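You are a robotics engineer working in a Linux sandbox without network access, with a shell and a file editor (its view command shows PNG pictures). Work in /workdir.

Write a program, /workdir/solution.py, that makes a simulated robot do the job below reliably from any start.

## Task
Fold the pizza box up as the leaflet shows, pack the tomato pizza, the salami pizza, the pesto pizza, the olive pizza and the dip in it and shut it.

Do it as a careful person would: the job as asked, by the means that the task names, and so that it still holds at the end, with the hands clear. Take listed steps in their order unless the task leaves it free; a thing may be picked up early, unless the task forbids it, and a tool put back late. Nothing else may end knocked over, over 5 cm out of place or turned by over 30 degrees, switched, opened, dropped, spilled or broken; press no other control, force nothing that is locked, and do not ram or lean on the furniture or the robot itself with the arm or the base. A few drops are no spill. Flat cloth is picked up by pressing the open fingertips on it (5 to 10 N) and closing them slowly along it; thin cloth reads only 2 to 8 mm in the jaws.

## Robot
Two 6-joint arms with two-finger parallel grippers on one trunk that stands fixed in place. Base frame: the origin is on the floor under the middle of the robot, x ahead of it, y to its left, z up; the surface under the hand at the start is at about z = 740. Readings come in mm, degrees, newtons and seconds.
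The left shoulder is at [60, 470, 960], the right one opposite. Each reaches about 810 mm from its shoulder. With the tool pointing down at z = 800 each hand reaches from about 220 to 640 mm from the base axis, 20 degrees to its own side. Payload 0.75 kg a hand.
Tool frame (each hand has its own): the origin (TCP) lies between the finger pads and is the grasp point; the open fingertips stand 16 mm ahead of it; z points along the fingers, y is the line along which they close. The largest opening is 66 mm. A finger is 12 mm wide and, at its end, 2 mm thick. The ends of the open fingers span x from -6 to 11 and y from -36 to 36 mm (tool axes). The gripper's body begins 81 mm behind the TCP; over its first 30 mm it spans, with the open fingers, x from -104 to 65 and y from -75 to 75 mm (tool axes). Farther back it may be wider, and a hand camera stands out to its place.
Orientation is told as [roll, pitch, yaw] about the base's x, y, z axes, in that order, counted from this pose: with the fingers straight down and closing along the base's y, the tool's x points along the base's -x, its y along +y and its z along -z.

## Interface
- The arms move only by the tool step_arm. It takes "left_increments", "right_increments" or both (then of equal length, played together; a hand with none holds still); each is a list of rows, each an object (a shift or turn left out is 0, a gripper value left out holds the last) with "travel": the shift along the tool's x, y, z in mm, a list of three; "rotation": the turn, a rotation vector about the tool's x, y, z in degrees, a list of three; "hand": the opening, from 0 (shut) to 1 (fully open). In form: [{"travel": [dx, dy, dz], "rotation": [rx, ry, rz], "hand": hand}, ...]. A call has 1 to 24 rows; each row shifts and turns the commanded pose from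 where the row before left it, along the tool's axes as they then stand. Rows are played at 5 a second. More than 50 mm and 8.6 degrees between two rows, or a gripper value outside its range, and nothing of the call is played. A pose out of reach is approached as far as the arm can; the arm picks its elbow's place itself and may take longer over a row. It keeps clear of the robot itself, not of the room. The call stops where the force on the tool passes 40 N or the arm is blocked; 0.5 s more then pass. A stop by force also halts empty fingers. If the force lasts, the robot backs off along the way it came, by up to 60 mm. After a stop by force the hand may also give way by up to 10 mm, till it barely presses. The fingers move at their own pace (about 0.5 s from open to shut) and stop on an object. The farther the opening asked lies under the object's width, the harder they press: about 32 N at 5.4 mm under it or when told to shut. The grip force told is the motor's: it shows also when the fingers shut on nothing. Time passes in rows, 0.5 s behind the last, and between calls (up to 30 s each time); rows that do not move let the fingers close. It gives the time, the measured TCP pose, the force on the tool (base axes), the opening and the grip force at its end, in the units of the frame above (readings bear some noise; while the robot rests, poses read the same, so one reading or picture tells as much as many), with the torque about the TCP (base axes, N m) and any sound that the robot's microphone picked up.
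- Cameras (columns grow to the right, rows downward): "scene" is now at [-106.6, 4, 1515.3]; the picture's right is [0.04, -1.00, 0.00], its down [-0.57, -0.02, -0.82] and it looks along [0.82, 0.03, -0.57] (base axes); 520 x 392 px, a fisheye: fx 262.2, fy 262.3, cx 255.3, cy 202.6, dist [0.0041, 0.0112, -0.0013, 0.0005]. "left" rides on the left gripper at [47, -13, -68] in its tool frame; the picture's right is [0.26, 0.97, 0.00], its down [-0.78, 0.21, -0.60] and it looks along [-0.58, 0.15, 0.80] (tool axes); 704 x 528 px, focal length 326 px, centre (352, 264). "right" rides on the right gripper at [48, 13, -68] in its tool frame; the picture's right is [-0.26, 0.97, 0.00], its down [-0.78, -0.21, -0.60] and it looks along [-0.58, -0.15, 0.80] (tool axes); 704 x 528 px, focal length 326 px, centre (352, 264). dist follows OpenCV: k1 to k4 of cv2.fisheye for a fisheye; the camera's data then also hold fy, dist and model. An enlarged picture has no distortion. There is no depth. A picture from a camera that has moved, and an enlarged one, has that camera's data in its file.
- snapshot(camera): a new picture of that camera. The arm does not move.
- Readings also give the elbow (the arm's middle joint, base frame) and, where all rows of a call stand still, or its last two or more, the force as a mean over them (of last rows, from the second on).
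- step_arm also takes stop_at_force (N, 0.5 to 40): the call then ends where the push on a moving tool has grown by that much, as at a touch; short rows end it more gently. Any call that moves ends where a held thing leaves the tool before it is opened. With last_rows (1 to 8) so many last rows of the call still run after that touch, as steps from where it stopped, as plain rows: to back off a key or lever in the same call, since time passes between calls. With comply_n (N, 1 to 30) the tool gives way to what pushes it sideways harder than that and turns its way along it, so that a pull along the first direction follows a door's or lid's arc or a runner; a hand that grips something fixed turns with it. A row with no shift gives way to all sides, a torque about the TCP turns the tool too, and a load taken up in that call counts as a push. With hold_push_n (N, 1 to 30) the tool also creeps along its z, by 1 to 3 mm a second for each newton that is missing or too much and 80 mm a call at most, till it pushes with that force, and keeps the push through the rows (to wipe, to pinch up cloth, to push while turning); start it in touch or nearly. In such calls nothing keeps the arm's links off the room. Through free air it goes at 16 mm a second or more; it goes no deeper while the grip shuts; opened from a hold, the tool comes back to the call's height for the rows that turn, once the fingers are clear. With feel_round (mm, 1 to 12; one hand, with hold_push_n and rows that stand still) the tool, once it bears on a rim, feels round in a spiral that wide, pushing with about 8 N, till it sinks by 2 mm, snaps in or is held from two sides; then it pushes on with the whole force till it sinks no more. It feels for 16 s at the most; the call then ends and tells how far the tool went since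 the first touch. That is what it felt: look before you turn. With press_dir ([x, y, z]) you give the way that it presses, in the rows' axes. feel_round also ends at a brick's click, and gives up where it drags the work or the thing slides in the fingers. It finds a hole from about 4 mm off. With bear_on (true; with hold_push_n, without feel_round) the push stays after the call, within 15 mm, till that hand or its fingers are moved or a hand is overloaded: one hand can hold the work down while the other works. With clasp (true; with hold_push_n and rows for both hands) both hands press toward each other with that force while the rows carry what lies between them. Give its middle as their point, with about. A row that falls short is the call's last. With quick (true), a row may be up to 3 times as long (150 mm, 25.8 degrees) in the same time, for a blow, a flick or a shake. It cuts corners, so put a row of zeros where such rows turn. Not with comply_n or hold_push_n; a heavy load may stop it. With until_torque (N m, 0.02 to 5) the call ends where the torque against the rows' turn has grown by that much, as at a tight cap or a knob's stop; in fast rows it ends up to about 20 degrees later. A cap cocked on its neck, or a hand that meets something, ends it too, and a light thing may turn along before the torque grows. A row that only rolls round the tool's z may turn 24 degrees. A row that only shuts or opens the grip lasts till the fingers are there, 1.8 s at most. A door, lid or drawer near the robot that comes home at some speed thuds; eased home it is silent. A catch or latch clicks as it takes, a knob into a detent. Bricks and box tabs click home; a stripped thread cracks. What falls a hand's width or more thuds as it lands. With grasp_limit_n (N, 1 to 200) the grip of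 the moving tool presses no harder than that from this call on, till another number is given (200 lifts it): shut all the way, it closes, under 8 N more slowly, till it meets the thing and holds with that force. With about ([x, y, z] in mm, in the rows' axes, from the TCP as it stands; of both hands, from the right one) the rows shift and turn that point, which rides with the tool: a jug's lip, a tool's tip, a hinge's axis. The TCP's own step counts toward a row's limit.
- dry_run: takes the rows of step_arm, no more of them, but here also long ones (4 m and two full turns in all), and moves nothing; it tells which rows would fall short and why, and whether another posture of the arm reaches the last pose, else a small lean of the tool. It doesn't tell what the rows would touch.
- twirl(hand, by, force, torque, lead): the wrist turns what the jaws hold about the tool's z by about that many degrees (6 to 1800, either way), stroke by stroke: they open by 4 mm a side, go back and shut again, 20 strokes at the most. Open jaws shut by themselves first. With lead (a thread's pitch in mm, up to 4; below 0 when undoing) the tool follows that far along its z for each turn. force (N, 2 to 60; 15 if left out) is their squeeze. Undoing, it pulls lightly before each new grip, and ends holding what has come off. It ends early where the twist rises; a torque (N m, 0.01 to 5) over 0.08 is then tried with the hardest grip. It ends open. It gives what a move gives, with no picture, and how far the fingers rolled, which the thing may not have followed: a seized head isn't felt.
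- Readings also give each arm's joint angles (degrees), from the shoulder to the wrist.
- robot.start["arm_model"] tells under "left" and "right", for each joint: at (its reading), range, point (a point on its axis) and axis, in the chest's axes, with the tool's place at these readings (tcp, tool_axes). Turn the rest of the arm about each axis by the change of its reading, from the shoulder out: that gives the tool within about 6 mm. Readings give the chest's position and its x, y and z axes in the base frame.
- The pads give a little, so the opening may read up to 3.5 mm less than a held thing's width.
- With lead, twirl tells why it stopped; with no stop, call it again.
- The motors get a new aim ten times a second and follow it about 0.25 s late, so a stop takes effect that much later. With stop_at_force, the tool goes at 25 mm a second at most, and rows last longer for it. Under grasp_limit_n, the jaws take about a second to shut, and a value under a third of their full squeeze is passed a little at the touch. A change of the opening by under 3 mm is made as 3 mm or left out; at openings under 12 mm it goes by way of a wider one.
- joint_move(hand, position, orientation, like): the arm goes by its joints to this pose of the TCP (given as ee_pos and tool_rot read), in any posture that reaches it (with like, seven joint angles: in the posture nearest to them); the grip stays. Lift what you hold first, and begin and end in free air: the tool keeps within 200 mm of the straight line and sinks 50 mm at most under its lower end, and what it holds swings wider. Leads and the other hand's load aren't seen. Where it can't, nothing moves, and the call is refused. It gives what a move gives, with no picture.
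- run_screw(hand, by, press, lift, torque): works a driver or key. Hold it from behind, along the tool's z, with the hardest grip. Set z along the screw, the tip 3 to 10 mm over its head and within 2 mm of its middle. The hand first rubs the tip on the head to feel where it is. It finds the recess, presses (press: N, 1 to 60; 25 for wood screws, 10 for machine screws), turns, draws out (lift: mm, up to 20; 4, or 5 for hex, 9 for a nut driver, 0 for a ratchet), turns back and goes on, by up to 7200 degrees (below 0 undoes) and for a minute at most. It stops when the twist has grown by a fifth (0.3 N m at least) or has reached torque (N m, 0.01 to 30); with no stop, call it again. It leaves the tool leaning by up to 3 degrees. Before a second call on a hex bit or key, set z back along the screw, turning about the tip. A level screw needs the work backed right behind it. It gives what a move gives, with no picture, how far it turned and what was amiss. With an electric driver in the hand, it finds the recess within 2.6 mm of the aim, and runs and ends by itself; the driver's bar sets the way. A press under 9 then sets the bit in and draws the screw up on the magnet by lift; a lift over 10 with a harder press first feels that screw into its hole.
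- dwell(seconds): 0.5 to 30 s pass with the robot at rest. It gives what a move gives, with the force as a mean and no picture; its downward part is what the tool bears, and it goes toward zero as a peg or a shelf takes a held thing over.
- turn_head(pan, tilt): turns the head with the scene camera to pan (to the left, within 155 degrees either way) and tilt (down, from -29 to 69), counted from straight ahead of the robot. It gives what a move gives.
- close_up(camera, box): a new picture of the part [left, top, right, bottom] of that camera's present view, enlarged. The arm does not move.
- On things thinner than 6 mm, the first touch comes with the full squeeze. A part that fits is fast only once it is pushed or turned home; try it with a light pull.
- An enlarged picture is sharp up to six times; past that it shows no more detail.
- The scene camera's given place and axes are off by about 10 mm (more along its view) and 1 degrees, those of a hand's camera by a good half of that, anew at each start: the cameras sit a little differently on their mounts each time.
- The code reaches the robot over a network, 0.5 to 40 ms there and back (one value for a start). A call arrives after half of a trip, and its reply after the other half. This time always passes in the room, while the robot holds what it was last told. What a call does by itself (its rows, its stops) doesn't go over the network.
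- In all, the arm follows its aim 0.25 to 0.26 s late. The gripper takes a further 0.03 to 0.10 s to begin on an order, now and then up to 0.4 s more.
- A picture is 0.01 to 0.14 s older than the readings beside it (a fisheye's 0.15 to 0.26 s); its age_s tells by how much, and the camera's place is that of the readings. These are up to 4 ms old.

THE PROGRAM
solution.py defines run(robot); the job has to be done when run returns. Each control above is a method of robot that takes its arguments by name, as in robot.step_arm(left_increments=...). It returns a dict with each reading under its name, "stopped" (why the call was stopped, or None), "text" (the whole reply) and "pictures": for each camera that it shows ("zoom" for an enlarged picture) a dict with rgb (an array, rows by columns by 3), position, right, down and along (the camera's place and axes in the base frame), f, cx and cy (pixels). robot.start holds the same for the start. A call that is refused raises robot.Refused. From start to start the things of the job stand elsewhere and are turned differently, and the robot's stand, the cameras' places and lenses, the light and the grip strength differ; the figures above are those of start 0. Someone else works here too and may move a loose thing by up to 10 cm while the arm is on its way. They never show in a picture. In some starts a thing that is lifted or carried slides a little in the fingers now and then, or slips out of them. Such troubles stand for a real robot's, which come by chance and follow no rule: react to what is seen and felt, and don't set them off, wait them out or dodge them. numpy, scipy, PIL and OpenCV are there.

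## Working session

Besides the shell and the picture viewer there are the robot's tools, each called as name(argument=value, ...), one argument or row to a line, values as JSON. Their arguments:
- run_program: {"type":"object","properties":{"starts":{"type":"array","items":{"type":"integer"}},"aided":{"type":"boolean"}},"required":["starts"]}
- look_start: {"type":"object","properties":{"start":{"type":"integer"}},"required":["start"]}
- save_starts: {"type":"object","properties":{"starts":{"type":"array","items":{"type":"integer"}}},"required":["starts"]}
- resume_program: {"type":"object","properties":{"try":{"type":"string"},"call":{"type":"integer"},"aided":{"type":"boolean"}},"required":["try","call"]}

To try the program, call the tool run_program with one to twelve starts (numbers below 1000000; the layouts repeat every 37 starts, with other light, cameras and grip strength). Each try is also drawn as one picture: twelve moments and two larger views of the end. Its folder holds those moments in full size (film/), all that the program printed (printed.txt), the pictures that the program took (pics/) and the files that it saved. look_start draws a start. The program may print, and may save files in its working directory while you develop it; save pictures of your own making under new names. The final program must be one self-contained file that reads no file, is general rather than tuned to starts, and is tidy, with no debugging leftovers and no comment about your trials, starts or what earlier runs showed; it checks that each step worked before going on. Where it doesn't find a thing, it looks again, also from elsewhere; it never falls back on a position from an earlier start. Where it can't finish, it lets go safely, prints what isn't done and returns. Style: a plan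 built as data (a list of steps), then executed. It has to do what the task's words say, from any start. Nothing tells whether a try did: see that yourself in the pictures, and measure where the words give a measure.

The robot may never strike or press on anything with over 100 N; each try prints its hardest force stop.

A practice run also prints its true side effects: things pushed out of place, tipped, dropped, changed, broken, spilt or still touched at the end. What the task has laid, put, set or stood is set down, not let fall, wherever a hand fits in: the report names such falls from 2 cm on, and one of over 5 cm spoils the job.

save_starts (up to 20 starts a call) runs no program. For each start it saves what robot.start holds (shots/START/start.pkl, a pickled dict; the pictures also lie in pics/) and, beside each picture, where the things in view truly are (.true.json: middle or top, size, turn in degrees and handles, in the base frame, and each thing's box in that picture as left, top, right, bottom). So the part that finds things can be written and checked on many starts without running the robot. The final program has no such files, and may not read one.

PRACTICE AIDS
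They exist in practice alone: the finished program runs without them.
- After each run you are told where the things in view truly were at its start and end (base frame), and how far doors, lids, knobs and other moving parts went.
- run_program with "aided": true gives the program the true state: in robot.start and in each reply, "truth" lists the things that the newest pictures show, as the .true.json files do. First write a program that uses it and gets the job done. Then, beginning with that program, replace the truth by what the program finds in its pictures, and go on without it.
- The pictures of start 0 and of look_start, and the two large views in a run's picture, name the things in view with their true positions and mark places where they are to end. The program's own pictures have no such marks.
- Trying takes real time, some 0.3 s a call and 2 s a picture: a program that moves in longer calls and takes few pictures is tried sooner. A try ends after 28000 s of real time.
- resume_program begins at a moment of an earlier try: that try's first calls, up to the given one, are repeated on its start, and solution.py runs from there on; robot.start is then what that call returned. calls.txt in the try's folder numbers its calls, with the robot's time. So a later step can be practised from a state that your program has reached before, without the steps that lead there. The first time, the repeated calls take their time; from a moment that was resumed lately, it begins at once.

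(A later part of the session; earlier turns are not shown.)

View /workdir/m2.png

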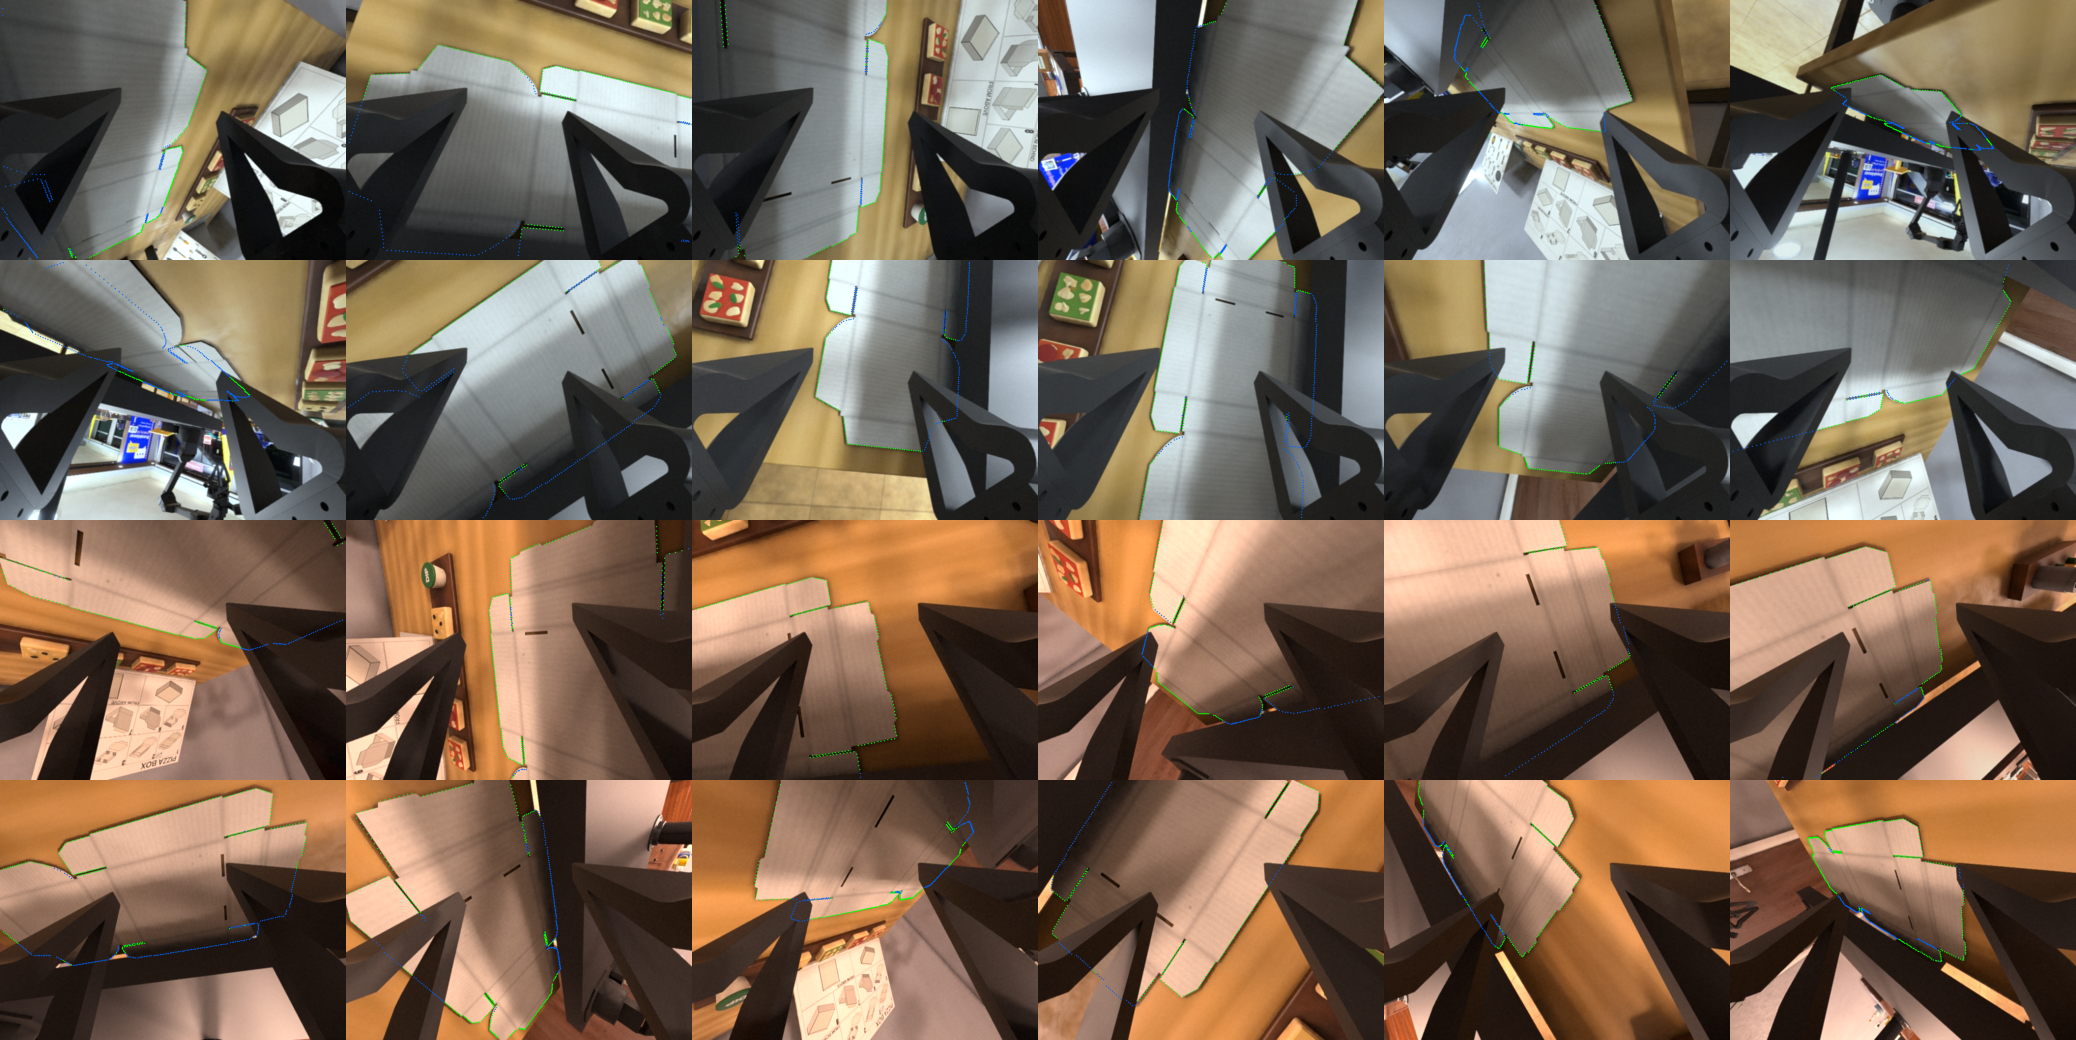

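```bash
cd /workdir; ls; ls src dev; wc -l src/* dev/*.py; cat src/a_geometry.py
```

```text
all5.pkl
cal0.pkl
cal0b.pkl
cal1.py
cal2.py
cal3.py
cal4.py
ck
design.py
dev
fr.py
fr2.py
geo.py
gv.py
last.sh
lay.py
lib0.py
m.png
m10.png
m11.png
m2.png
m9.png
mont.py
pics
poses20.npy
rect.py
runs
shots
solution.py
src
st.py
start0
summ.py
sv.py
t1.py
t2.py
t3.py
t4.py
t5.py
vt.py
dev:
__pycache__
bot.py
cal.py
cal_start0.pkl
geom.py
kin.py
ops.py
ops_old.py
survey.pkl
vis0.py

src:
a_geometry.py
c_vision.py
  187 src/a_geometry.py
  270 src/c_vision.py
  137 dev/bot.py
    2 dev/cal.py
   86 dev/geom.py
   53 dev/kin.py
  244 dev/ops.py
  177 dev/ops_old.py
   56 dev/vis0.py
 1212 total
"""Folds a pizza box as its leaflet shows, packs four pizzas and a dip in it and shuts it.

Lengths are in mm, angles in degrees and forces in N. Poses are 4 x 4 matrices in the base frame.
The box frame has its origin on the table under the middle of the box's floor; v runs from the
front wall to the lid, u across (away from the robot), z up.
"""
import cv2
import numpy as np
from scipy.optimize import least_squares
from scipy.spatial.transform import Rotation

inv = np.linalg.inv
norm = np.linalg.norm
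TABLE = 740.0
EX, EY, EZ = np.eye(3)
ZERO = np.zeros(3)


# ---------------------------------------------------------------------------- geometry

def sind(a):
    return np.sin(np.radians(a))


def cosd(a):
    return np.cos(np.radians(a))


def atand(y, x):
    return np.degrees(np.arctan2(y, x))


def unit(v):
    return np.asarray(v, float) / max(norm(v), 1e-9)


def ray(a):
    return np.array([cosd(a), sind(a)])


def span(a, b, step):
    """Values from a to b, both included, less than step apart."""
    return np.linspace(a, b, int(abs(b - a) / step) + 2)


def rx(a):
    c, s = cosd(a), sind(a)
    return np.array([[1, 0, 0], [0, c, -s], [0, s, c]])


def ry(a):
    c, s = cosd(a), sind(a)
    return np.array([[c, 0, s], [0, 1, 0], [-s, 0, c]])


def rz(a):
    c, s = cosd(a), sind(a)
    return np.array([[c, -s, 0], [s, c, 0], [0, 0, 1]])


def rotation(vector):
    return cv2.Rodrigues(np.radians(np.asarray(vector, float)))[0]


def rotation_vector(R):
    return Rotation.from_matrix(R).as_rotvec(degrees=True)


def pose(R, p):
    T = np.eye(4)
    T[:3, :3], T[:3, 3] = R, p
    return T


def shift(*p):
    return pose(np.eye(3), p)


def up(T, dz):
    return shift(0, 0, dz) @ T


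def back(T, d):
    """The tool drawn back along its own axis."""
    return T @ shift(0, 0, -d)


def twist(x):
    return pose(rotation(x[:3]), x[3:6])


def about(point, axis, angle):
    R = rotation(unit(axis) * angle)
    return pose(R, point - R @ np.asarray(point, float))


def on_table(x, y, yaw):
    return pose(rz(yaw), [x, y, TABLE])


def yaw_of(T):
    return atand(T[1, 0], T[0, 0])


def apply(T, points):
    return np.asarray(points, float) @ T[:3, :3].T + T[:3, 3]


def axes(z, y):
    """The rotation with this z axis whose y axis is nearest to y."""
    x = unit(np.cross(y, z))
    return np.column_stack([x, np.cross(unit(z), x), unit(z)])


def between(A, B, t):
    return pose(A[:3, :3] @ rotation(t * rotation_vector(A[:3, :3].T @ B[:3, :3])), A[:3, 3] + t * (B[:3, 3] - A[:3, 3]))


def steps_between(A, B, mm, degrees):
    return int(max(norm(B[:3, 3] - A[:3, 3]) / mm, norm(rotation_vector(A[:3, :3].T @ B[:3, :3])) / degrees)) + 1


# ---------------------------------------------------------------------------- the arms

SIDE = {'left': -1, 'right': 1}
DOWN = np.diag([-1.0, 1.0, -1.0])
TIP = np.array([2.5, 0.0, 16.5])
LIMITS = np.array([[-175, 175], [-104, 70], [2, 178], [-175, 175], [-105, 126], [-175, 175]])


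class Trouble(Exception):
    """Something did not go as planned; the step is taken up again from what the cameras then show."""


def tool_at(R, point, tip=TIP):
    """The tool pose with these axes that has the tool point `tip` at `point`."""
    return pose(R, point - R @ np.asarray(tip, float))


def shoulder(hand):
    return np.array([60.0, -470.0 * SIDE[hand], 960.0])


def chain(hand, q):
    """The tool's pose, and a point on and the direction of each joint's axis."""
    s, root = SIDE[hand], shoulder(hand)
    A = rz(s * q[0])
    B = A @ ry(q[1])
    C = B @ ry(q[2])
    D = C @ rz(s * q[3])
    E = D @ ry(q[4])
    F = E @ rz(s * q[5])
    elbow = root + B @ [60, 0, 300]
    wrist = elbow + 300 * C[:, 2]
    return (pose(F, wrist + 200 * F[:, 2]), np.array([root, root, elbow, wrist, wrist, wrist]),
            np.array([s * EZ, A[:, 1], A[:, 1], s * C[:, 2], D[:, 1], s * E[:, 2]]))


def forward(hand, q):
    return chain(hand, q)[0]


def inverse(hand, T, near=None):
    """The joint angles for a tool pose, with the wrist bent the usual way or as in `near`; None if out of reach."""
    s, upper = SIDE[hand], np.hypot(60, 300)
    w = T[:3, 3] - 200 * T[:3, 2] - shoulder(hand)
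    c = (w @ w - upper ** 2 - 300 ** 2) / (600 * upper)
    if abs(c) > 1:
        return None
    bend, crank, heading = np.degrees(np.arccos(c)), atand(60, 300), atand(w[1], w[0])
    lift = atand(np.hypot(w[0], w[1]), w[2]) - atand(300 * sind(bend), upper + 300 * c)
    M = (rz(heading) @ ry(lift + bend)).T @ T[:3, :3]
    options = [np.array([s * heading, lift - crank, bend + crank, s * atand(g * M[1, 2], g * M[0, 2]),
                         g * np.degrees(np.arccos(np.clip(M[2, 2], -1, 1))), s * atand(g * M[2, 1], -g * M[2, 0])])
               for g in (1, -1)]
    return options[0] if near is None else min(options, key=lambda q: abs(q - near).sum())


def margin(hand, poses):
    """How many degrees the arm keeps from its limits and its singular postures along these poses."""
    qs = [inverse(hand, T) for T in poses]
    if any(q is None for q in qs):
        return -99.0
    qs = np.array(qs)
    if len(qs) > 1 and abs(np.diff(qs, axis=0)).max() > 90:
        return -50.0
    return min((qs - LIMITS[:, 0]).min(), (LIMITS[:, 1] - qs).min(), qs[:, 2].min() - 25, qs[:, 4].min() - 8)
```

```bash
cd /workdir; cat src/c_vision.py; cat solution.py
```

```text
from a_geometry import *


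# ---------------------------------------------------------------------------- the blank

def mirrored(points):
    return [(-u, v) for u, v in points]


def both_halves(points):
    return points + mirrored(points[::-1])


def blank_panels():
    """name: (the panel it hangs on, a point of the crease, the crease's axis, outline, cut edges), all lying flat."""
    def middle(parent, v, edge, free_end=False):
        cuts = [both_halves(edge)] if free_end else [edge, mirrored(edge)]
        return parent, (0, v, 1.5), np.sign(v) * EX, both_halves(edge), cuts

    slot = [(31, -86.5), (65, -86.5), (65, -82.5), (31, -82.5), (31, -86.5)]
    panels = {
        'floor': (None, ZERO, EZ, both_halves([(86.5, -91.7), (86.5, 91.5)]), []),
        'front wall': middle('floor', -91.7, [(88, -91.7), (88, -141.8)]),
        'wall top': middle('front wall', -141.8, [(84.5, -141.8), (84.5, -148.4)]),
        'inner wall': middle('wall top', -148.4, [(84.5, -148.4), (82, -196.4), (66, -196.4), (64, -199.9), (32, -199.9), (30, -196.4)], True),
        'back wall': middle('floor', 91.5, [(86, 91.5), (86, 141.5)]),
        'lid': ('back wall', (0, 141.5, 1.5), EX, both_halves([(82.1, 141.5), (82.1, 314.8)]), []),
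        'flap': middle('lid', 314.8, [(77, 314.8), (65, 356.3)], True),
    }
    side = [(86.5, -88.3), (136.5, -88.3), (136.5, 88.3), (86.5, 88.3)]
    front_ear = [(89.6, -88.3), (89.6, -148), (124, -148), (134.4, -129), (134.4, -88.3)]
    back_ear = [(89.6, 88.3), (89.6, 146), (124, 146), (134.4, 127), (134.4, 88.3)]
    wing = [(82.1, 150), (98, 158), (108, 169), (117, 183), (123.8, 195), (123.8, 292.5), (82.1, 308.5)]
    for name, s, put in (('far', 1, list), ('near', -1, mirrored)):
        panels[name + ' side'] = ('floor', (s * 86.5, 0, 1.5), -s * EY, put(side), [put(side[1:3])])
        panels[name + ' front ear'] = (name + ' side', (0, -88.3, 1.5), -EX, put(front_ear), [put(front_ear)])
        panels[name + ' back ear'] = (name + ' side', (0, 88.3, 1.5), EX, put(back_ear), [put(back_ear)])
        panels[name + ' wing'] = ('lid', (s * 82.1, 0, 1.5), -s * EY, put(wing), [put(wing)])
    return panels


PANELS = blank_panels()


def cut_edge_samples(step=4.0):
    """Points along the cut edges, their outward normals and the panel of each."""
    points, normals, owners = [], [], []
    for name, (_, _, _, outline, cuts) in PANELS.items():
        for cut in np.array(cuts, float):
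            for a, b in zip(cut, cut[1:]):
                d = unit(b - a)
                n = np.array([d[1], -d[0]])
                n *= np.sign(n @ (a - np.mean(outline, axis=0)))
                for t in np.linspace(3, norm(b - a) - 3, int(norm(b - a) / step)) if norm(b - a) > 9 else []:
                    points.append([*(a + t * d), 1.5])
                    normals.append([*n, 0])
                    owners.append(name)
    return np.array(points), np.array(normals), np.array(owners)


def half_planes(outline):
    hull = cv2.convexHull(np.float32(outline))[:, 0].astype(float)
    d = np.roll(hull, -1, axis=0) - hull
    n = np.column_stack([d[:, 1], -d[:, 0]]) / norm(d, axis=1)[:, None]
    return n, (n * hull).sum(1)


def lineage(name):
    return [name] + lineage(PANELS[name][0]) if name else []


EDGE_POINTS, EDGE_NORMALS, EDGE_OWNERS = cut_edge_samples()
OWNED = {name: EDGE_OWNERS == name for name in PANELS}
CARRIED = {name: np.array([name in lineage(owner) for owner in EDGE_OWNERS]) for name in PANELS}
BOUNDS = {name: half_planes(panel[3]) for name, panel in PANELS.items()}


class Box:
    """Where the box lies and how far each crease is folded."""

    def __init__(self, frame, angles=None):
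        self.frame = frame
        self.angles = dict(angles or dict.fromkeys(PANELS, 0.0))

    def folded(self, changes):
        return Box(self.frame, {**self.angles, **changes})

    def panels(self):
        """For each panel, the map from the flat blank to where it now is."""
        frames = {None: self.frame}
        for name, (parent, point, axis, _, _) in PANELS.items():
            frames[name] = frames[parent] @ about(point, axis, self.angles[name])
        del frames[None]
        return frames

    def edges_seen_from(self, eye):
        """The rims of the faces turned to the eye: points, outward normals, directions, and which are not hidden."""
        frames = self.panels()
        points, normals, faces = (np.zeros_like(EDGE_POINTS) for _ in range(3))
        for name, T in frames.items():
            own = OWNED[name]
            points[own], normals[own], faces[own] = apply(T, EDGE_POINTS[own]), EDGE_NORMALS[own] @ T[:3, :3].T, T[:3, 2]
        facing = ((eye - points) * faces).sum(1) / norm(eye - points, axis=1)
        points += 1.5 * np.sign(facing)[:, None] * faces
        seen = abs(facing) > 0.12
        for name, T in frames.items():
            e, p = apply(inv(T), eye) - 1.5 * EZ, apply(inv(T), points) - 1.5 * EZ
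            behind = (p[:, 2] * e[2] < 0) & ~OWNED[name]
            hit = e[:2] + (p[behind, :2] - e[:2]) * (e[2] / (e[2] - p[behind, 2]))[:, None]
            seen[behind] &= (hit @ BOUNDS[name][0].T - BOUNDS[name][1]).max(1) > 2.5
        return points, normals, np.cross(faces, normals), seen


# ---------------------------------------------------------------------------- pictures

def stated_camera(picture):
    R = np.column_stack([picture['right'], picture['down'], picture['along']])
    return pose(Rotation.from_matrix(R).as_matrix(), picture['position'])


def sample(image, xy):
    """The image at pixel positions of any shape; nan outside."""
    flat = np.float32(xy).reshape(-1, xy.shape[-2], 2) - 0.5
    values = cv2.remap(image, flat, None, cv2.INTER_LINEAR, borderValue=[np.nan] * 4)
    return values.reshape(xy.shape[:-1] + image.shape[2:])


class View:
    """A picture and the camera's pose. Card is told from wood and from its own brown cut edges by being bluer."""

    def __init__(self, picture, camera):
        self.camera, self.f, self.centre = camera, picture['f'], np.array([picture['cx'], picture['cy']])
        self.rgb = cv2.GaussianBlur(np.float32(picture['rgb']), (0, 0), 0.7)
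        self.fields = {}

    def project(self, points):
        """Pixel positions and depths."""
        q = apply(inv(self.camera), points)
        return self.centre + self.f * q[..., :2] / np.maximum(q[..., 2:], 1), q[..., 2]

    def rims(self, box):
        """The card's edges that should show: which, their places, pixels, outward pixel normals and pixels per mm."""
        points, normals, along, seen = box.edges_seen_from(self.camera[:3, 3])
        xy, depth = self.project(points)
        seen &= (depth > 25) & (xy > 4).all(1) & (xy < np.array(self.rgb.shape[1::-1]) - 4).all(1)
        points, xy = points[seen], xy[seen]
        t = self.project(points + along[seen])[0] - xy
        n = np.column_stack([-t[:, 1], t[:, 0]]) / (norm(t, axis=1)[:, None] + 1e-9)
        n *= np.sign((n * (self.project(points + normals[seen])[0] - xy)).sum(1))[:, None]
        return np.flatnonzero(seen), points, xy, n, self.f / depth[seen]

    def edge_field(self, blur):
        """A blurred vector field that points from card to wood across each such edge."""
        blur = 2.0 ** np.round(np.log2(np.clip(blur, 1, 16)))
        if not self.fields:
            blue = np.log(self.rgb[..., 2] + 8)
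            dimming, warming = (np.dstack(np.gradient(m)[::-1]) for m in (-blue, np.log(self.rgb[..., 0] + 8) - blue))
            strength = np.sqrt(np.maximum((dimming * warming).sum(2), 0))
            self.fields[0] = dimming * (np.clip(strength - 0.02, 0, 0.1) / (norm(dimming, axis=2) + 1e-6))[..., None]
        if blur not in self.fields:
            self.fields[blur] = cv2.GaussianBlur(self.fields[0], (0, 0), blur) * blur
        return self.fields[blur]

    def find_edges(self, xy, n, radius):
        """How far along each normal the card ends (nan where no such edge is within the radius), and where wood shows in its place."""
        reach = int(2 * radius.max()) + 1
        s = np.arange(-reach - 8, reach + 9) / 2
        line = sample(self.rgb, xy[:, None] + n[:, None] * s[:, None]) + 8
        blue, warmth = line[..., 2], np.log(line[..., 0] / line[..., 2])
        card = np.nanpercentile(np.append(warmth[:, :reach + 4], 0), 20)
        k = np.arange(8, len(s) - 8)
        inside = (warmth[:, k - 4] + warmth[:, k - 7]) / 2
        slope = np.nan_to_num((blue[:, k - 1] - blue[:, k + 1]) / blue[:, k - 4])
        good = ((inside < card + 0.42) & (np.fmax(warmth[:, k + 3], warmth[:, k + 7]) > inside + 0.1)
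                & (blue[:, k + 3] < 0.8 * blue[:, k - 4]) & (abs(s[k]) <= radius[:, None]))
        good[:, 1:-1] &= (slope[:, 1:-1] >= slope[:, 2:]) & (slope[:, 1:-1] >= slope[:, :-2])
        good[:, [0, -1]] = False
        score = good * np.minimum(slope, 0.2) * (1 - 0.5 * abs(s[k]) / radius[:, None])
        best, row = score.argmax(1), np.arange(len(xy))
        a, b, c = (slope[row, np.clip(best + i, 0, len(k) - 1)] for i in (-1, 0, 1))
        offset = s[k][best] + 0.25 * (a - c) / np.minimum(a - 2 * b + c, -1e-6)
        return np.where(score[row, best] > 0.03, offset, np.nan), warmth[:, reach + 2] > card + 0.55


def agreement(view, box, blur_mm, moves=None, among=None):
    """How well the box's edges lie on card edges; with `moves`, once for the box under each of those maps."""
    index, points, xy, n, scale = view.rims(box)
    keep = np.ones(len(index), bool) if among is None else among[index]
    if keep.sum() < 2:
        return 0.0
    if moves is not None:
        keep[1::2] = False
        xy = view.project(np.einsum('kij,nj->kni', moves[:, :3, :3], points[keep]) + moves[:, None, :3, 3])[0]
    else:
        xy = xy[keep]
    field = view.edge_field(blur_mm * np.median(scale[keep]))
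    return np.nan_to_num((sample(field, xy) * n[keep]).sum(-1)).sum(-1)


def search_place(views, box, reach, turn, step, among=None):
    """The box slid on the table by up to `reach` and turned by up to `turn` to where it fits best."""
    grid = np.arange(-reach, reach + 0.1, step)
    moves = np.tile(np.eye(4), (len(grid) ** 2, 1, 1))
    moves[:, :2, 3] = np.stack(np.meshgrid(grid, grid), -1).reshape(-1, 2)
    found = []
    for yaw in span(-turn, turn, step / 3):
        turned = Box(box.frame @ about([0, 70, 0], EZ, yaw), box.angles)
        score = sum(agreement(view, turned, 0.7 * step, moves, among) for view in views) + np.zeros(len(moves))
        found.append((score.max(), moves[score.argmax()] @ turned.frame))
    return Box(max(found, key=lambda f: f[0])[1], box.angles)


def search_angle(views, box, name, low, high):
    """The box with one crease at the angle that fits best."""
    options = [box.folded({name: a}) for a in span(low, high, 2 if CARRIED[name].sum() < 150 else 1)]
    return max(options, key=lambda option: sum(agreement(view, option, 1.5, among=CARRIED[name]) for view in views))


class Fit:
    """Draws a box onto the edges in the views. `loose` gives the doubt in its turns and shifts and `creases` in its angles."""

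    def __init__(self, views, box, loose, creases=None, radii=(8, 5, 3, 2, 1.5, 1.5)):
        creases = creases or {}
        prior = 1 / np.array([*loose, *creases.values()]) ** 2
        total = np.zeros(len(prior))
        self.box = box
        for radius in radii:
            J, r = self.measure(views, list(creases), radius)
            step = np.zeros(len(prior))
            for scale in (radius, radius / 2, radius / 4, radius / 4):
                w = 1 / (1 + ((r - J @ step) / scale) ** 2) / (4 * scale) ** 2
                self.information = J.T @ (J * w[:, None])
                step = np.linalg.solve(self.information + np.diag(prior), J.T @ (w * r) - prior * total)
            total += step
            self.box = Box(self.box.frame @ twist(step), self.box.angles)
            for name, turn in zip(creases, step[6:]):
                self.box.angles[name] += turn
        doubt = np.sqrt(np.diag(inv(self.information + np.diag(prior))))
        self.doubt, self.crease_doubt = doubt[:6], dict(zip(creases, doubt[6:]))
        close = abs(r - J @ step) < 0.9
        self.matched = np.bincount(self.index[close], minlength=len(EDGE_POINTS))
        self.rms = np.sqrt(np.mean(np.append((r - J @ step)[close], 0.5) ** 2))

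    def measure(self, views, creases, radius):
        """How far the edges found lie from the model's, in mm, and how that changes with the box's pose and angles."""
        B, frames = self.box.frame, self.box.panels()
        rows, gaps, found = [np.zeros((0, 6 + len(creases)))], [[]], [np.zeros(0, int)]
        self.missing = np.zeros(len(EDGE_POINTS))
        for view in views:
            index, points, xy, n, scale = view.rims(self.box)
            if not len(index):
                continue
            offset, wood = view.find_edges(xy, n, np.clip(radius * scale, 1.8, 45))
            ok = np.isfinite(offset)
            self.missing[index[wood & ~ok]] += 1
            index, points, xy, n, scale = index[ok], points[ok], xy[ok], n[ok], scale[ok]
            across = np.column_stack([n, -((xy - view.centre) * n).sum(1) / view.f]) @ view.camera[:3, :3].T
            columns = [np.radians(np.cross(points - B[:3, 3], across) @ B[:3, :3]), across @ B[:3, :3]]
            for name in creases:
                point, axis = apply(frames[name], PANELS[name][1]), frames[name][:3, :3] @ PANELS[name][2]
                columns.append(np.radians(np.cross(points - point, across) @ axis) * CARRIED[name][index])
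            rows.append(np.column_stack(columns))
            gaps.append(offset[ok] / scale)
            found.append(index)
        self.index = np.concatenate(found)
        return np.vstack(rows), np.concatenate(gaps)

    def sound(self, least):
        """Enough edges were found, and hardly any is missing where bare table shows."""
        return self.matched.sum() >= least and self.missing.sum() < 0.15 * self.matched.sum()
import sys,time
sys.path.insert(0,'/workdir/dev')
from ops import *
Arm.learn=lambda s:None
CAL=pickle.load(open('/workdir/dev/cal_start0.pkl','rb')); SUR=pickle.load(open('/workdir/dev/survey.pkl','rb'))
def tilt(rx,ry,yaw): return Rot.from_rotvec([rx,ry,0],degrees=True).as_matrix()@Rz(yaw)@R0
NOM=T_of(Rz(0),[325,-50,740])
def ok(h,T):
    q=ik(h,T)
    if q is None or q[2]<40 or q[2]>150 or abs(q[4])<25 or q[4]>112 or abs(q[3])>120 or abs(q[5])>160: return False
    return 250<T[0,3]<500 and T[2,3]>835 and T[2,3]-16>800 and P3(T,[0,0,-130])[0]>190 and T[1,3]*SIDE[h]<300
def aimed(h,B,c):
    R=tilt(*c[2:5]); M=CAL[h]['mount']
    for k in (1,.75,.5,.25,0):
        T=at(R,P3(interp(NOM,B,k),[c[0],c[1],0]),P3(M,[0,-0.25*c[5],c[5]]))
        if ok(h,T): return T
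def run(robot):
    b=Bot(robot); log=[]; pics=[]; rng=np.random.default_rng(1); t0=time.time()
    PK={h:T_of(R0,[260,-400*SIDE[h],980]) for h in SIDE}
    def rec(h,tag): a=b.arm[h]; log.append((h,tag,a.qd.copy(),a.sense.copy(),a.q.copy(),ik(h,a.cmd),a.force.copy()))
    both(b,{h:[PK[h]] for h in SIDE})
    for h in SIDE: rec(h,'pre')
    for h in SIDE:
        a=b.arm[h]; T=up(PK[h],-30); r=b.call('joint_move',hand=h,position=list(T[:3,3]),orientation=list(rpy_of(T[:3,:3]))); a.cmd=T; a.qd=ik(h,T); a.goal=T; rec(h,'jm'); print(h,a.q-a.qd)
        free(b,h,PK[h]); rec(h,'post')
    b.head(0,55); B=boxT(b); pics.append(('scene',b.r,b.scene)); pics.append(('zoom',b.r,b.zoom([420,40,740],190)))
    for h in SIDE:
        Ts=[aimed(h,B,c) for c in SUR[h][:12]]; a=b.arm[h]
        while Ts:
            T=Ts.pop(int(np.argmin([abs(ik(h,T)-a.qd).max() for T in Ts])))
            travel(b,h,T); rec(h,'travel'); p=b.snap(h); pics.append((h,b.r,p))
            for i in range(2): free(b,h,shift(*rng.uniform(-20,20,2),rng.uniform(0,30))@T@T_of(Rot.from_rotvec(rng.normal(0,3,3),degrees=True).as_matrix(),Z)); rec(h,'small')
        travel(b,h,PK[h]); rec(h,'travel')
    pics.append(('zoom',b.r,b.zoom([420,40,740],190))); b.snap('scene')
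    pickle.dump(dict(log=log,pics=[(h,{k:v for k,v in r.items() if k not in('pictures','truth')},p) for h,r,p in pics],truth=b.truth),open('data.pkl','wb')); print('real',time.time()-t0,b.n)
```

```bash
cd /workdir; cat dev/bot.py
```

```text
from kin import *
import pickle
np.set_printoptions(precision=1,suppress=True,linewidth=200)
inv=np.linalg.inv
KP=np.array([2.5,3.3,2.9,1.5,2.0,1.0])
def load_on_shoulder(h,q):
    T,P,A=fk(h,q,True)
    return np.cross(1.9*(P[2]-P[1])+1.3*(P[3]-P[2])+100*T[:3,2]-15*T[:3,0],[0,0,-0.0098])@A[1]
def band(h,q):
    g=load_on_shoulder(h,q)
    return np.array([0,0.2*(g-5),0,0,0,0]),np.array([0.17,0.55+0.09*g,0.47,0.15,0.25,0.15])
def near_ik(h,T,q0):
    best=None
    for flip in (False,True):
        q=ik(h,T,flip)
        if q is None: raise ValueError(f'{h} out of reach {T[:3,3]}')
        if best is None or abs(q-q0).sum()<abs(best-q0).sum(): best=q
    return best
class Stop(Exception): pass
class Arm:
    def __init__(s,h,r):
        s.h=h; s.cmd=pose(r,h); s.q=q6(r,h); s.q=near_ik(h,s.cmd,s.q); s.qd=s.q.copy(); s.sense=np.zeros(6); s.bias=np.zeros(6); s.push=np.zeros(3); s.lead=np.zeros(6)
        s.dq=np.zeros(6); s.base=np.eye(4); s.mount=None; s.width=r[h+'_width']; s.grip=s.width; s.goal=s.true()
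    def true(s): return s.base@fk(s.h,s.q+s.dq)
    def joints(s,T): return near_ik(s.h,inv(s.base)@T,s.qd+s.dq)-s.dq
    def aim(s,T,ff=True,F=None):
        q=s.joints(T); d=q-s.qd
        if F is not None: s.push=np.array(F,float)
        _,P,A=fk(s.h,q,True); J=np.cross(A,(T@[0,0,16,1])[:3]-P)/1000; lead=J@s.push/KP
        d=d+0.3*(lead-s.lead); s.lead=lead
        if ff: s.sense=np.clip(s.sense+d/0.04,-1,1)
        s.qd=q; s.goal=T; mid,half=band(s.h,q); rest=s.sense*half-mid-s.bias; k=1
        if s.push.any():
            while k>0.25 and np.linalg.norm(s.__dict__.get('extra',0)-s.strain(q,k*lead+rest))>32: k-=0.05
        s.k=k; s.e=k*lead+rest
        return fk(s.h,q+s.e)
    def strain(s,q,e):
        T,P,A=fk(s.h,q,True); J=np.c_[np.cross(A,T[:3,3]-P)/1000,A]
        return np.linalg.lstsq(J,KP*e,rcond=1e-3)[0][:3]
    def read(s,r):
        s.q=near_ik(s.h,pose(r,s.h),q6(r,s.h)); s.width=r[s.h+'_width']; s.force=np.array(r[s.h+'_force']); s.extra=s.force+s.strain(s.q,s.__dict__.get('e',np.zeros(6)))
    def learn(s):
        s.bias=np.clip(s.bias+np.clip((s.q-s.qd)*(abs(s.sense)>0.9)*0.7,-0.6,0.6),-1.1,1.1)
class Bot:
    def __init__(s,robot):
        s.robot=robot; s.r=robot.start; s.arm={h:Arm(h,s.r) for h in SIDE}; s.n=0; s.truth={}; s.note(s.r); s.verbose=True
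    def __getstate__(s): return {k:v for k,v in s.__dict__.items() if k not in('robot','r')}
    def note(s,r):
        for t in r.get('truth') or []: s.truth[t['name'].replace('pizza box ','')]=dict(t,n=s.n)
    def call(s,name,**kw):
        r=getattr(s.robot,name)(**kw); s.n+=1; s.note(r)
        if 'left_ee_pos' in r:
            s.r=r
            for a in s.arm.values(): a.read(r)
        if name=='snapshot': s.save(s.n,True)
        return r
    def play(s,paths,ff=True,**kw):
        """paths: {hand:[(T,width or None,force),...]} one entry a row; False if stopped"""
        n=max(len(p) for p in paths.values()); rows={h:[] for h in paths}; owner=[]
        for i in range(n):
            nxt={}; was={h:s.arm[h].push.copy() for h in paths}
            for h,p in paths.items():
                a=s.arm[h]; T,w,*F=p[min(i,len(p)-1)]
                nxt[h]=(a.cmd,a.aim(T,ff,*F) if i<len(p) and T is not None else a.cmd,w)
            m=max(int(max(dist(A,B)[0]/48,dist(A,B)[1]/8.4))+1 for A,B,w in nxt.values()); m=max(m,*(int(np.ceil((np.linalg.norm(s.arm[h].push)-np.linalg.norm(was[h]))/4.1)) for h in paths)); owner+=[i]*m
            for h,(A,B,w) in nxt.items():
                a=s.arm[h]
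                for k in range(m):
                    rw=row(interp(A,B,k/m),interp(A,B,(k+1)/m))
                    if w is not None: rw['hand']=float(np.clip(w/66,0,1)); a.grip=w
                    rows[h].append(rw)
                a.cmd=B
        n=len(owner); k=-(-n//24); size=-(-n//k)
        for i in range(0,n,size):
            r=s.call('step_arm',**{h+'_increments':v[i:i+size] for h,v in rows.items()},**kw)
            extra=[x for x in r['text'].split('\n') if not x.startswith(('left_','right_','chest','head','clock','left joints','right joints','hardest','stops so far','stopped in'))]
            if extra: print('  #',s.n,[x[-75:] for x in extra])
            if r['stopped'] or 'out of reach' in r['text']:
                if 'held thing' not in (r['stopped'] or ''): print('STOPPED',s.n,(r['stopped'] or '')[:190],[(h,s.arm[h].force) for h in paths])
                for h in paths:
                    a=s.arm[h]; a.cmd=pose(r,h); a.qd=a.q.copy(); a.sense[:]=0; a.goal=a.true(); a.push=np.zeros(3); a.lead=np.zeros(6)
                if 'held thing' in (r['stopped'] or ''):
                    at_=owner[min(i+int(r['stopped'].split()[3])-1,n-1)]
                    return s.play({h:p[min(at_,len(p)-1):] for h,p in paths.items()},ff,**kw)
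                if s.__dict__.get('strict',True): raise Stop
                return False
        return True
    def line(s,h,T,w=None,step=25,turn=7,start=None):
        A=s.arm[h].goal if start is None else start; d,a=dist(A,T); n=int(max(d/step,a/turn))+1
        return [(interp(A,T,(i+1)/n),w) for i in range(n)]
    def via(s,h,Ts,w=None,step=25,turn=7):
        out=[];A=None
        for T in Ts: out+=s.line(h,T,w,step,turn,A);A=T
        return out
    def err(s,h):
        a=s.arm[h]; return (a.true()@[0,0,16,1]-a.goal@[0,0,16,1])[:3]
    def settle(s,h,tol=0.7,tries=4):
        a=s.arm[h]
        for i in range(tries):
            a.learn()
            if np.linalg.norm(s.err(h))<tol: break
            a.qd=a.q.copy(); s.play({h:[(a.goal,None)]})
    def go(s,h,Ts,w=None,step=25,turn=7,free=True,tol=None,tag='',**kw):
        if not isinstance(Ts,list): Ts=[Ts]
        r=s.play({h:s.via(h,Ts,w,step,turn)},**kw); e=s.err(h)
        if tol: s.settle(h,tol)
        elif free: s.arm[h].learn()
        if s.verbose: print(s.n,h[0],tag,'err',e,s.err(h) if tol else '','F',s.arm[h].force,'w',s.arm[h].width,s.angles())
        return r
    def angles(s):
        ab=lambda n:''.join(w[0] for w in n.split()) if n not in('lid flap','lid') else n.split()[-1]
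        b=s.truth.get('pizza box')
        return ' '.join(f"{ab(n)}={t['now']:.0f}" for n,t in s.truth.items() if 'now' in t and t['n']==s.n and abs(t['now'])>0.6 and (abs(t['now']-90)>2.5 or 'lid' in n or n=='back wall'))+(f" box{b['centre']}{b['yaw']:.0f} t{b['tilt']}" if b and b['n']==s.n else '')
    def snap(s,cam): return s.call('snapshot',camera=cam)['pictures'][cam]
    def zoom(s,P,size=87):
        p=s.scene; q=(np.array(P)-p['position'])@np.array([p['right'],p['down'],p['along']]).T
        r=np.hypot(q[0],q[1]); th=np.arctan2(r,q[2]); x=p['cx']+p['f']*th*q[0]/r; y=p['cy']+p['f']*th*q[1]/r
        return s.call('close_up',camera='scene',box=[int(x-size/2),int(y-size/2),int(x+size/2),int(y+size/2)])['pictures']['zoom']
    def head(s,pan,tilt):
        s.call('turn_head',pan=pan,tilt=tilt); s.scene=s.snap('scene')
    def save(s,name,quiet=False):
        pickle.dump(s,open(f'ck_{name}.pkl','wb'))
        if not quiet: print('CHECKPOINT',name,s.n)
    @staticmethod
    def load(robot,name):
        import glob
        s=pickle.load(open(glob.glob(f'/workdir/runs/{name[0]:03d}_*/ck_{name[1]}.pkl')[0] if isinstance(name,tuple) else f'/workdir/ck/{name}.pkl','rb')); s.robot=robot; s.r=robot.start; return s
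def cal0(b):
    for h,c in pickle.load(open('/workdir/dev/cal_start0.pkl','rb')).items():
        a=b.arm[h]; a.dq=c['dq']; a.mount=c['mount']; a.base=c['base']; a.goal=a.true()
def at(R,p,tip=(2.5,0,16.5)): return T_of(R,np.array(p,float)-R@np.array(tip,float))
def D(*v): return unit(v)
sind=lambda a:np.sin(np.radians(a)); cosd=lambda a:np.cos(np.radians(a))
def boxT(b):
    t=b.truth['pizza box']; return T_of(Rz(t['yaw']),[*t['centre'][:2],740])
def about(p,axis,deg):
    R=Rot.from_rotvec(unit(axis)*deg,degrees=True).as_matrix(); p=np.array(p,float); return T_of(R,p-R@p)
```

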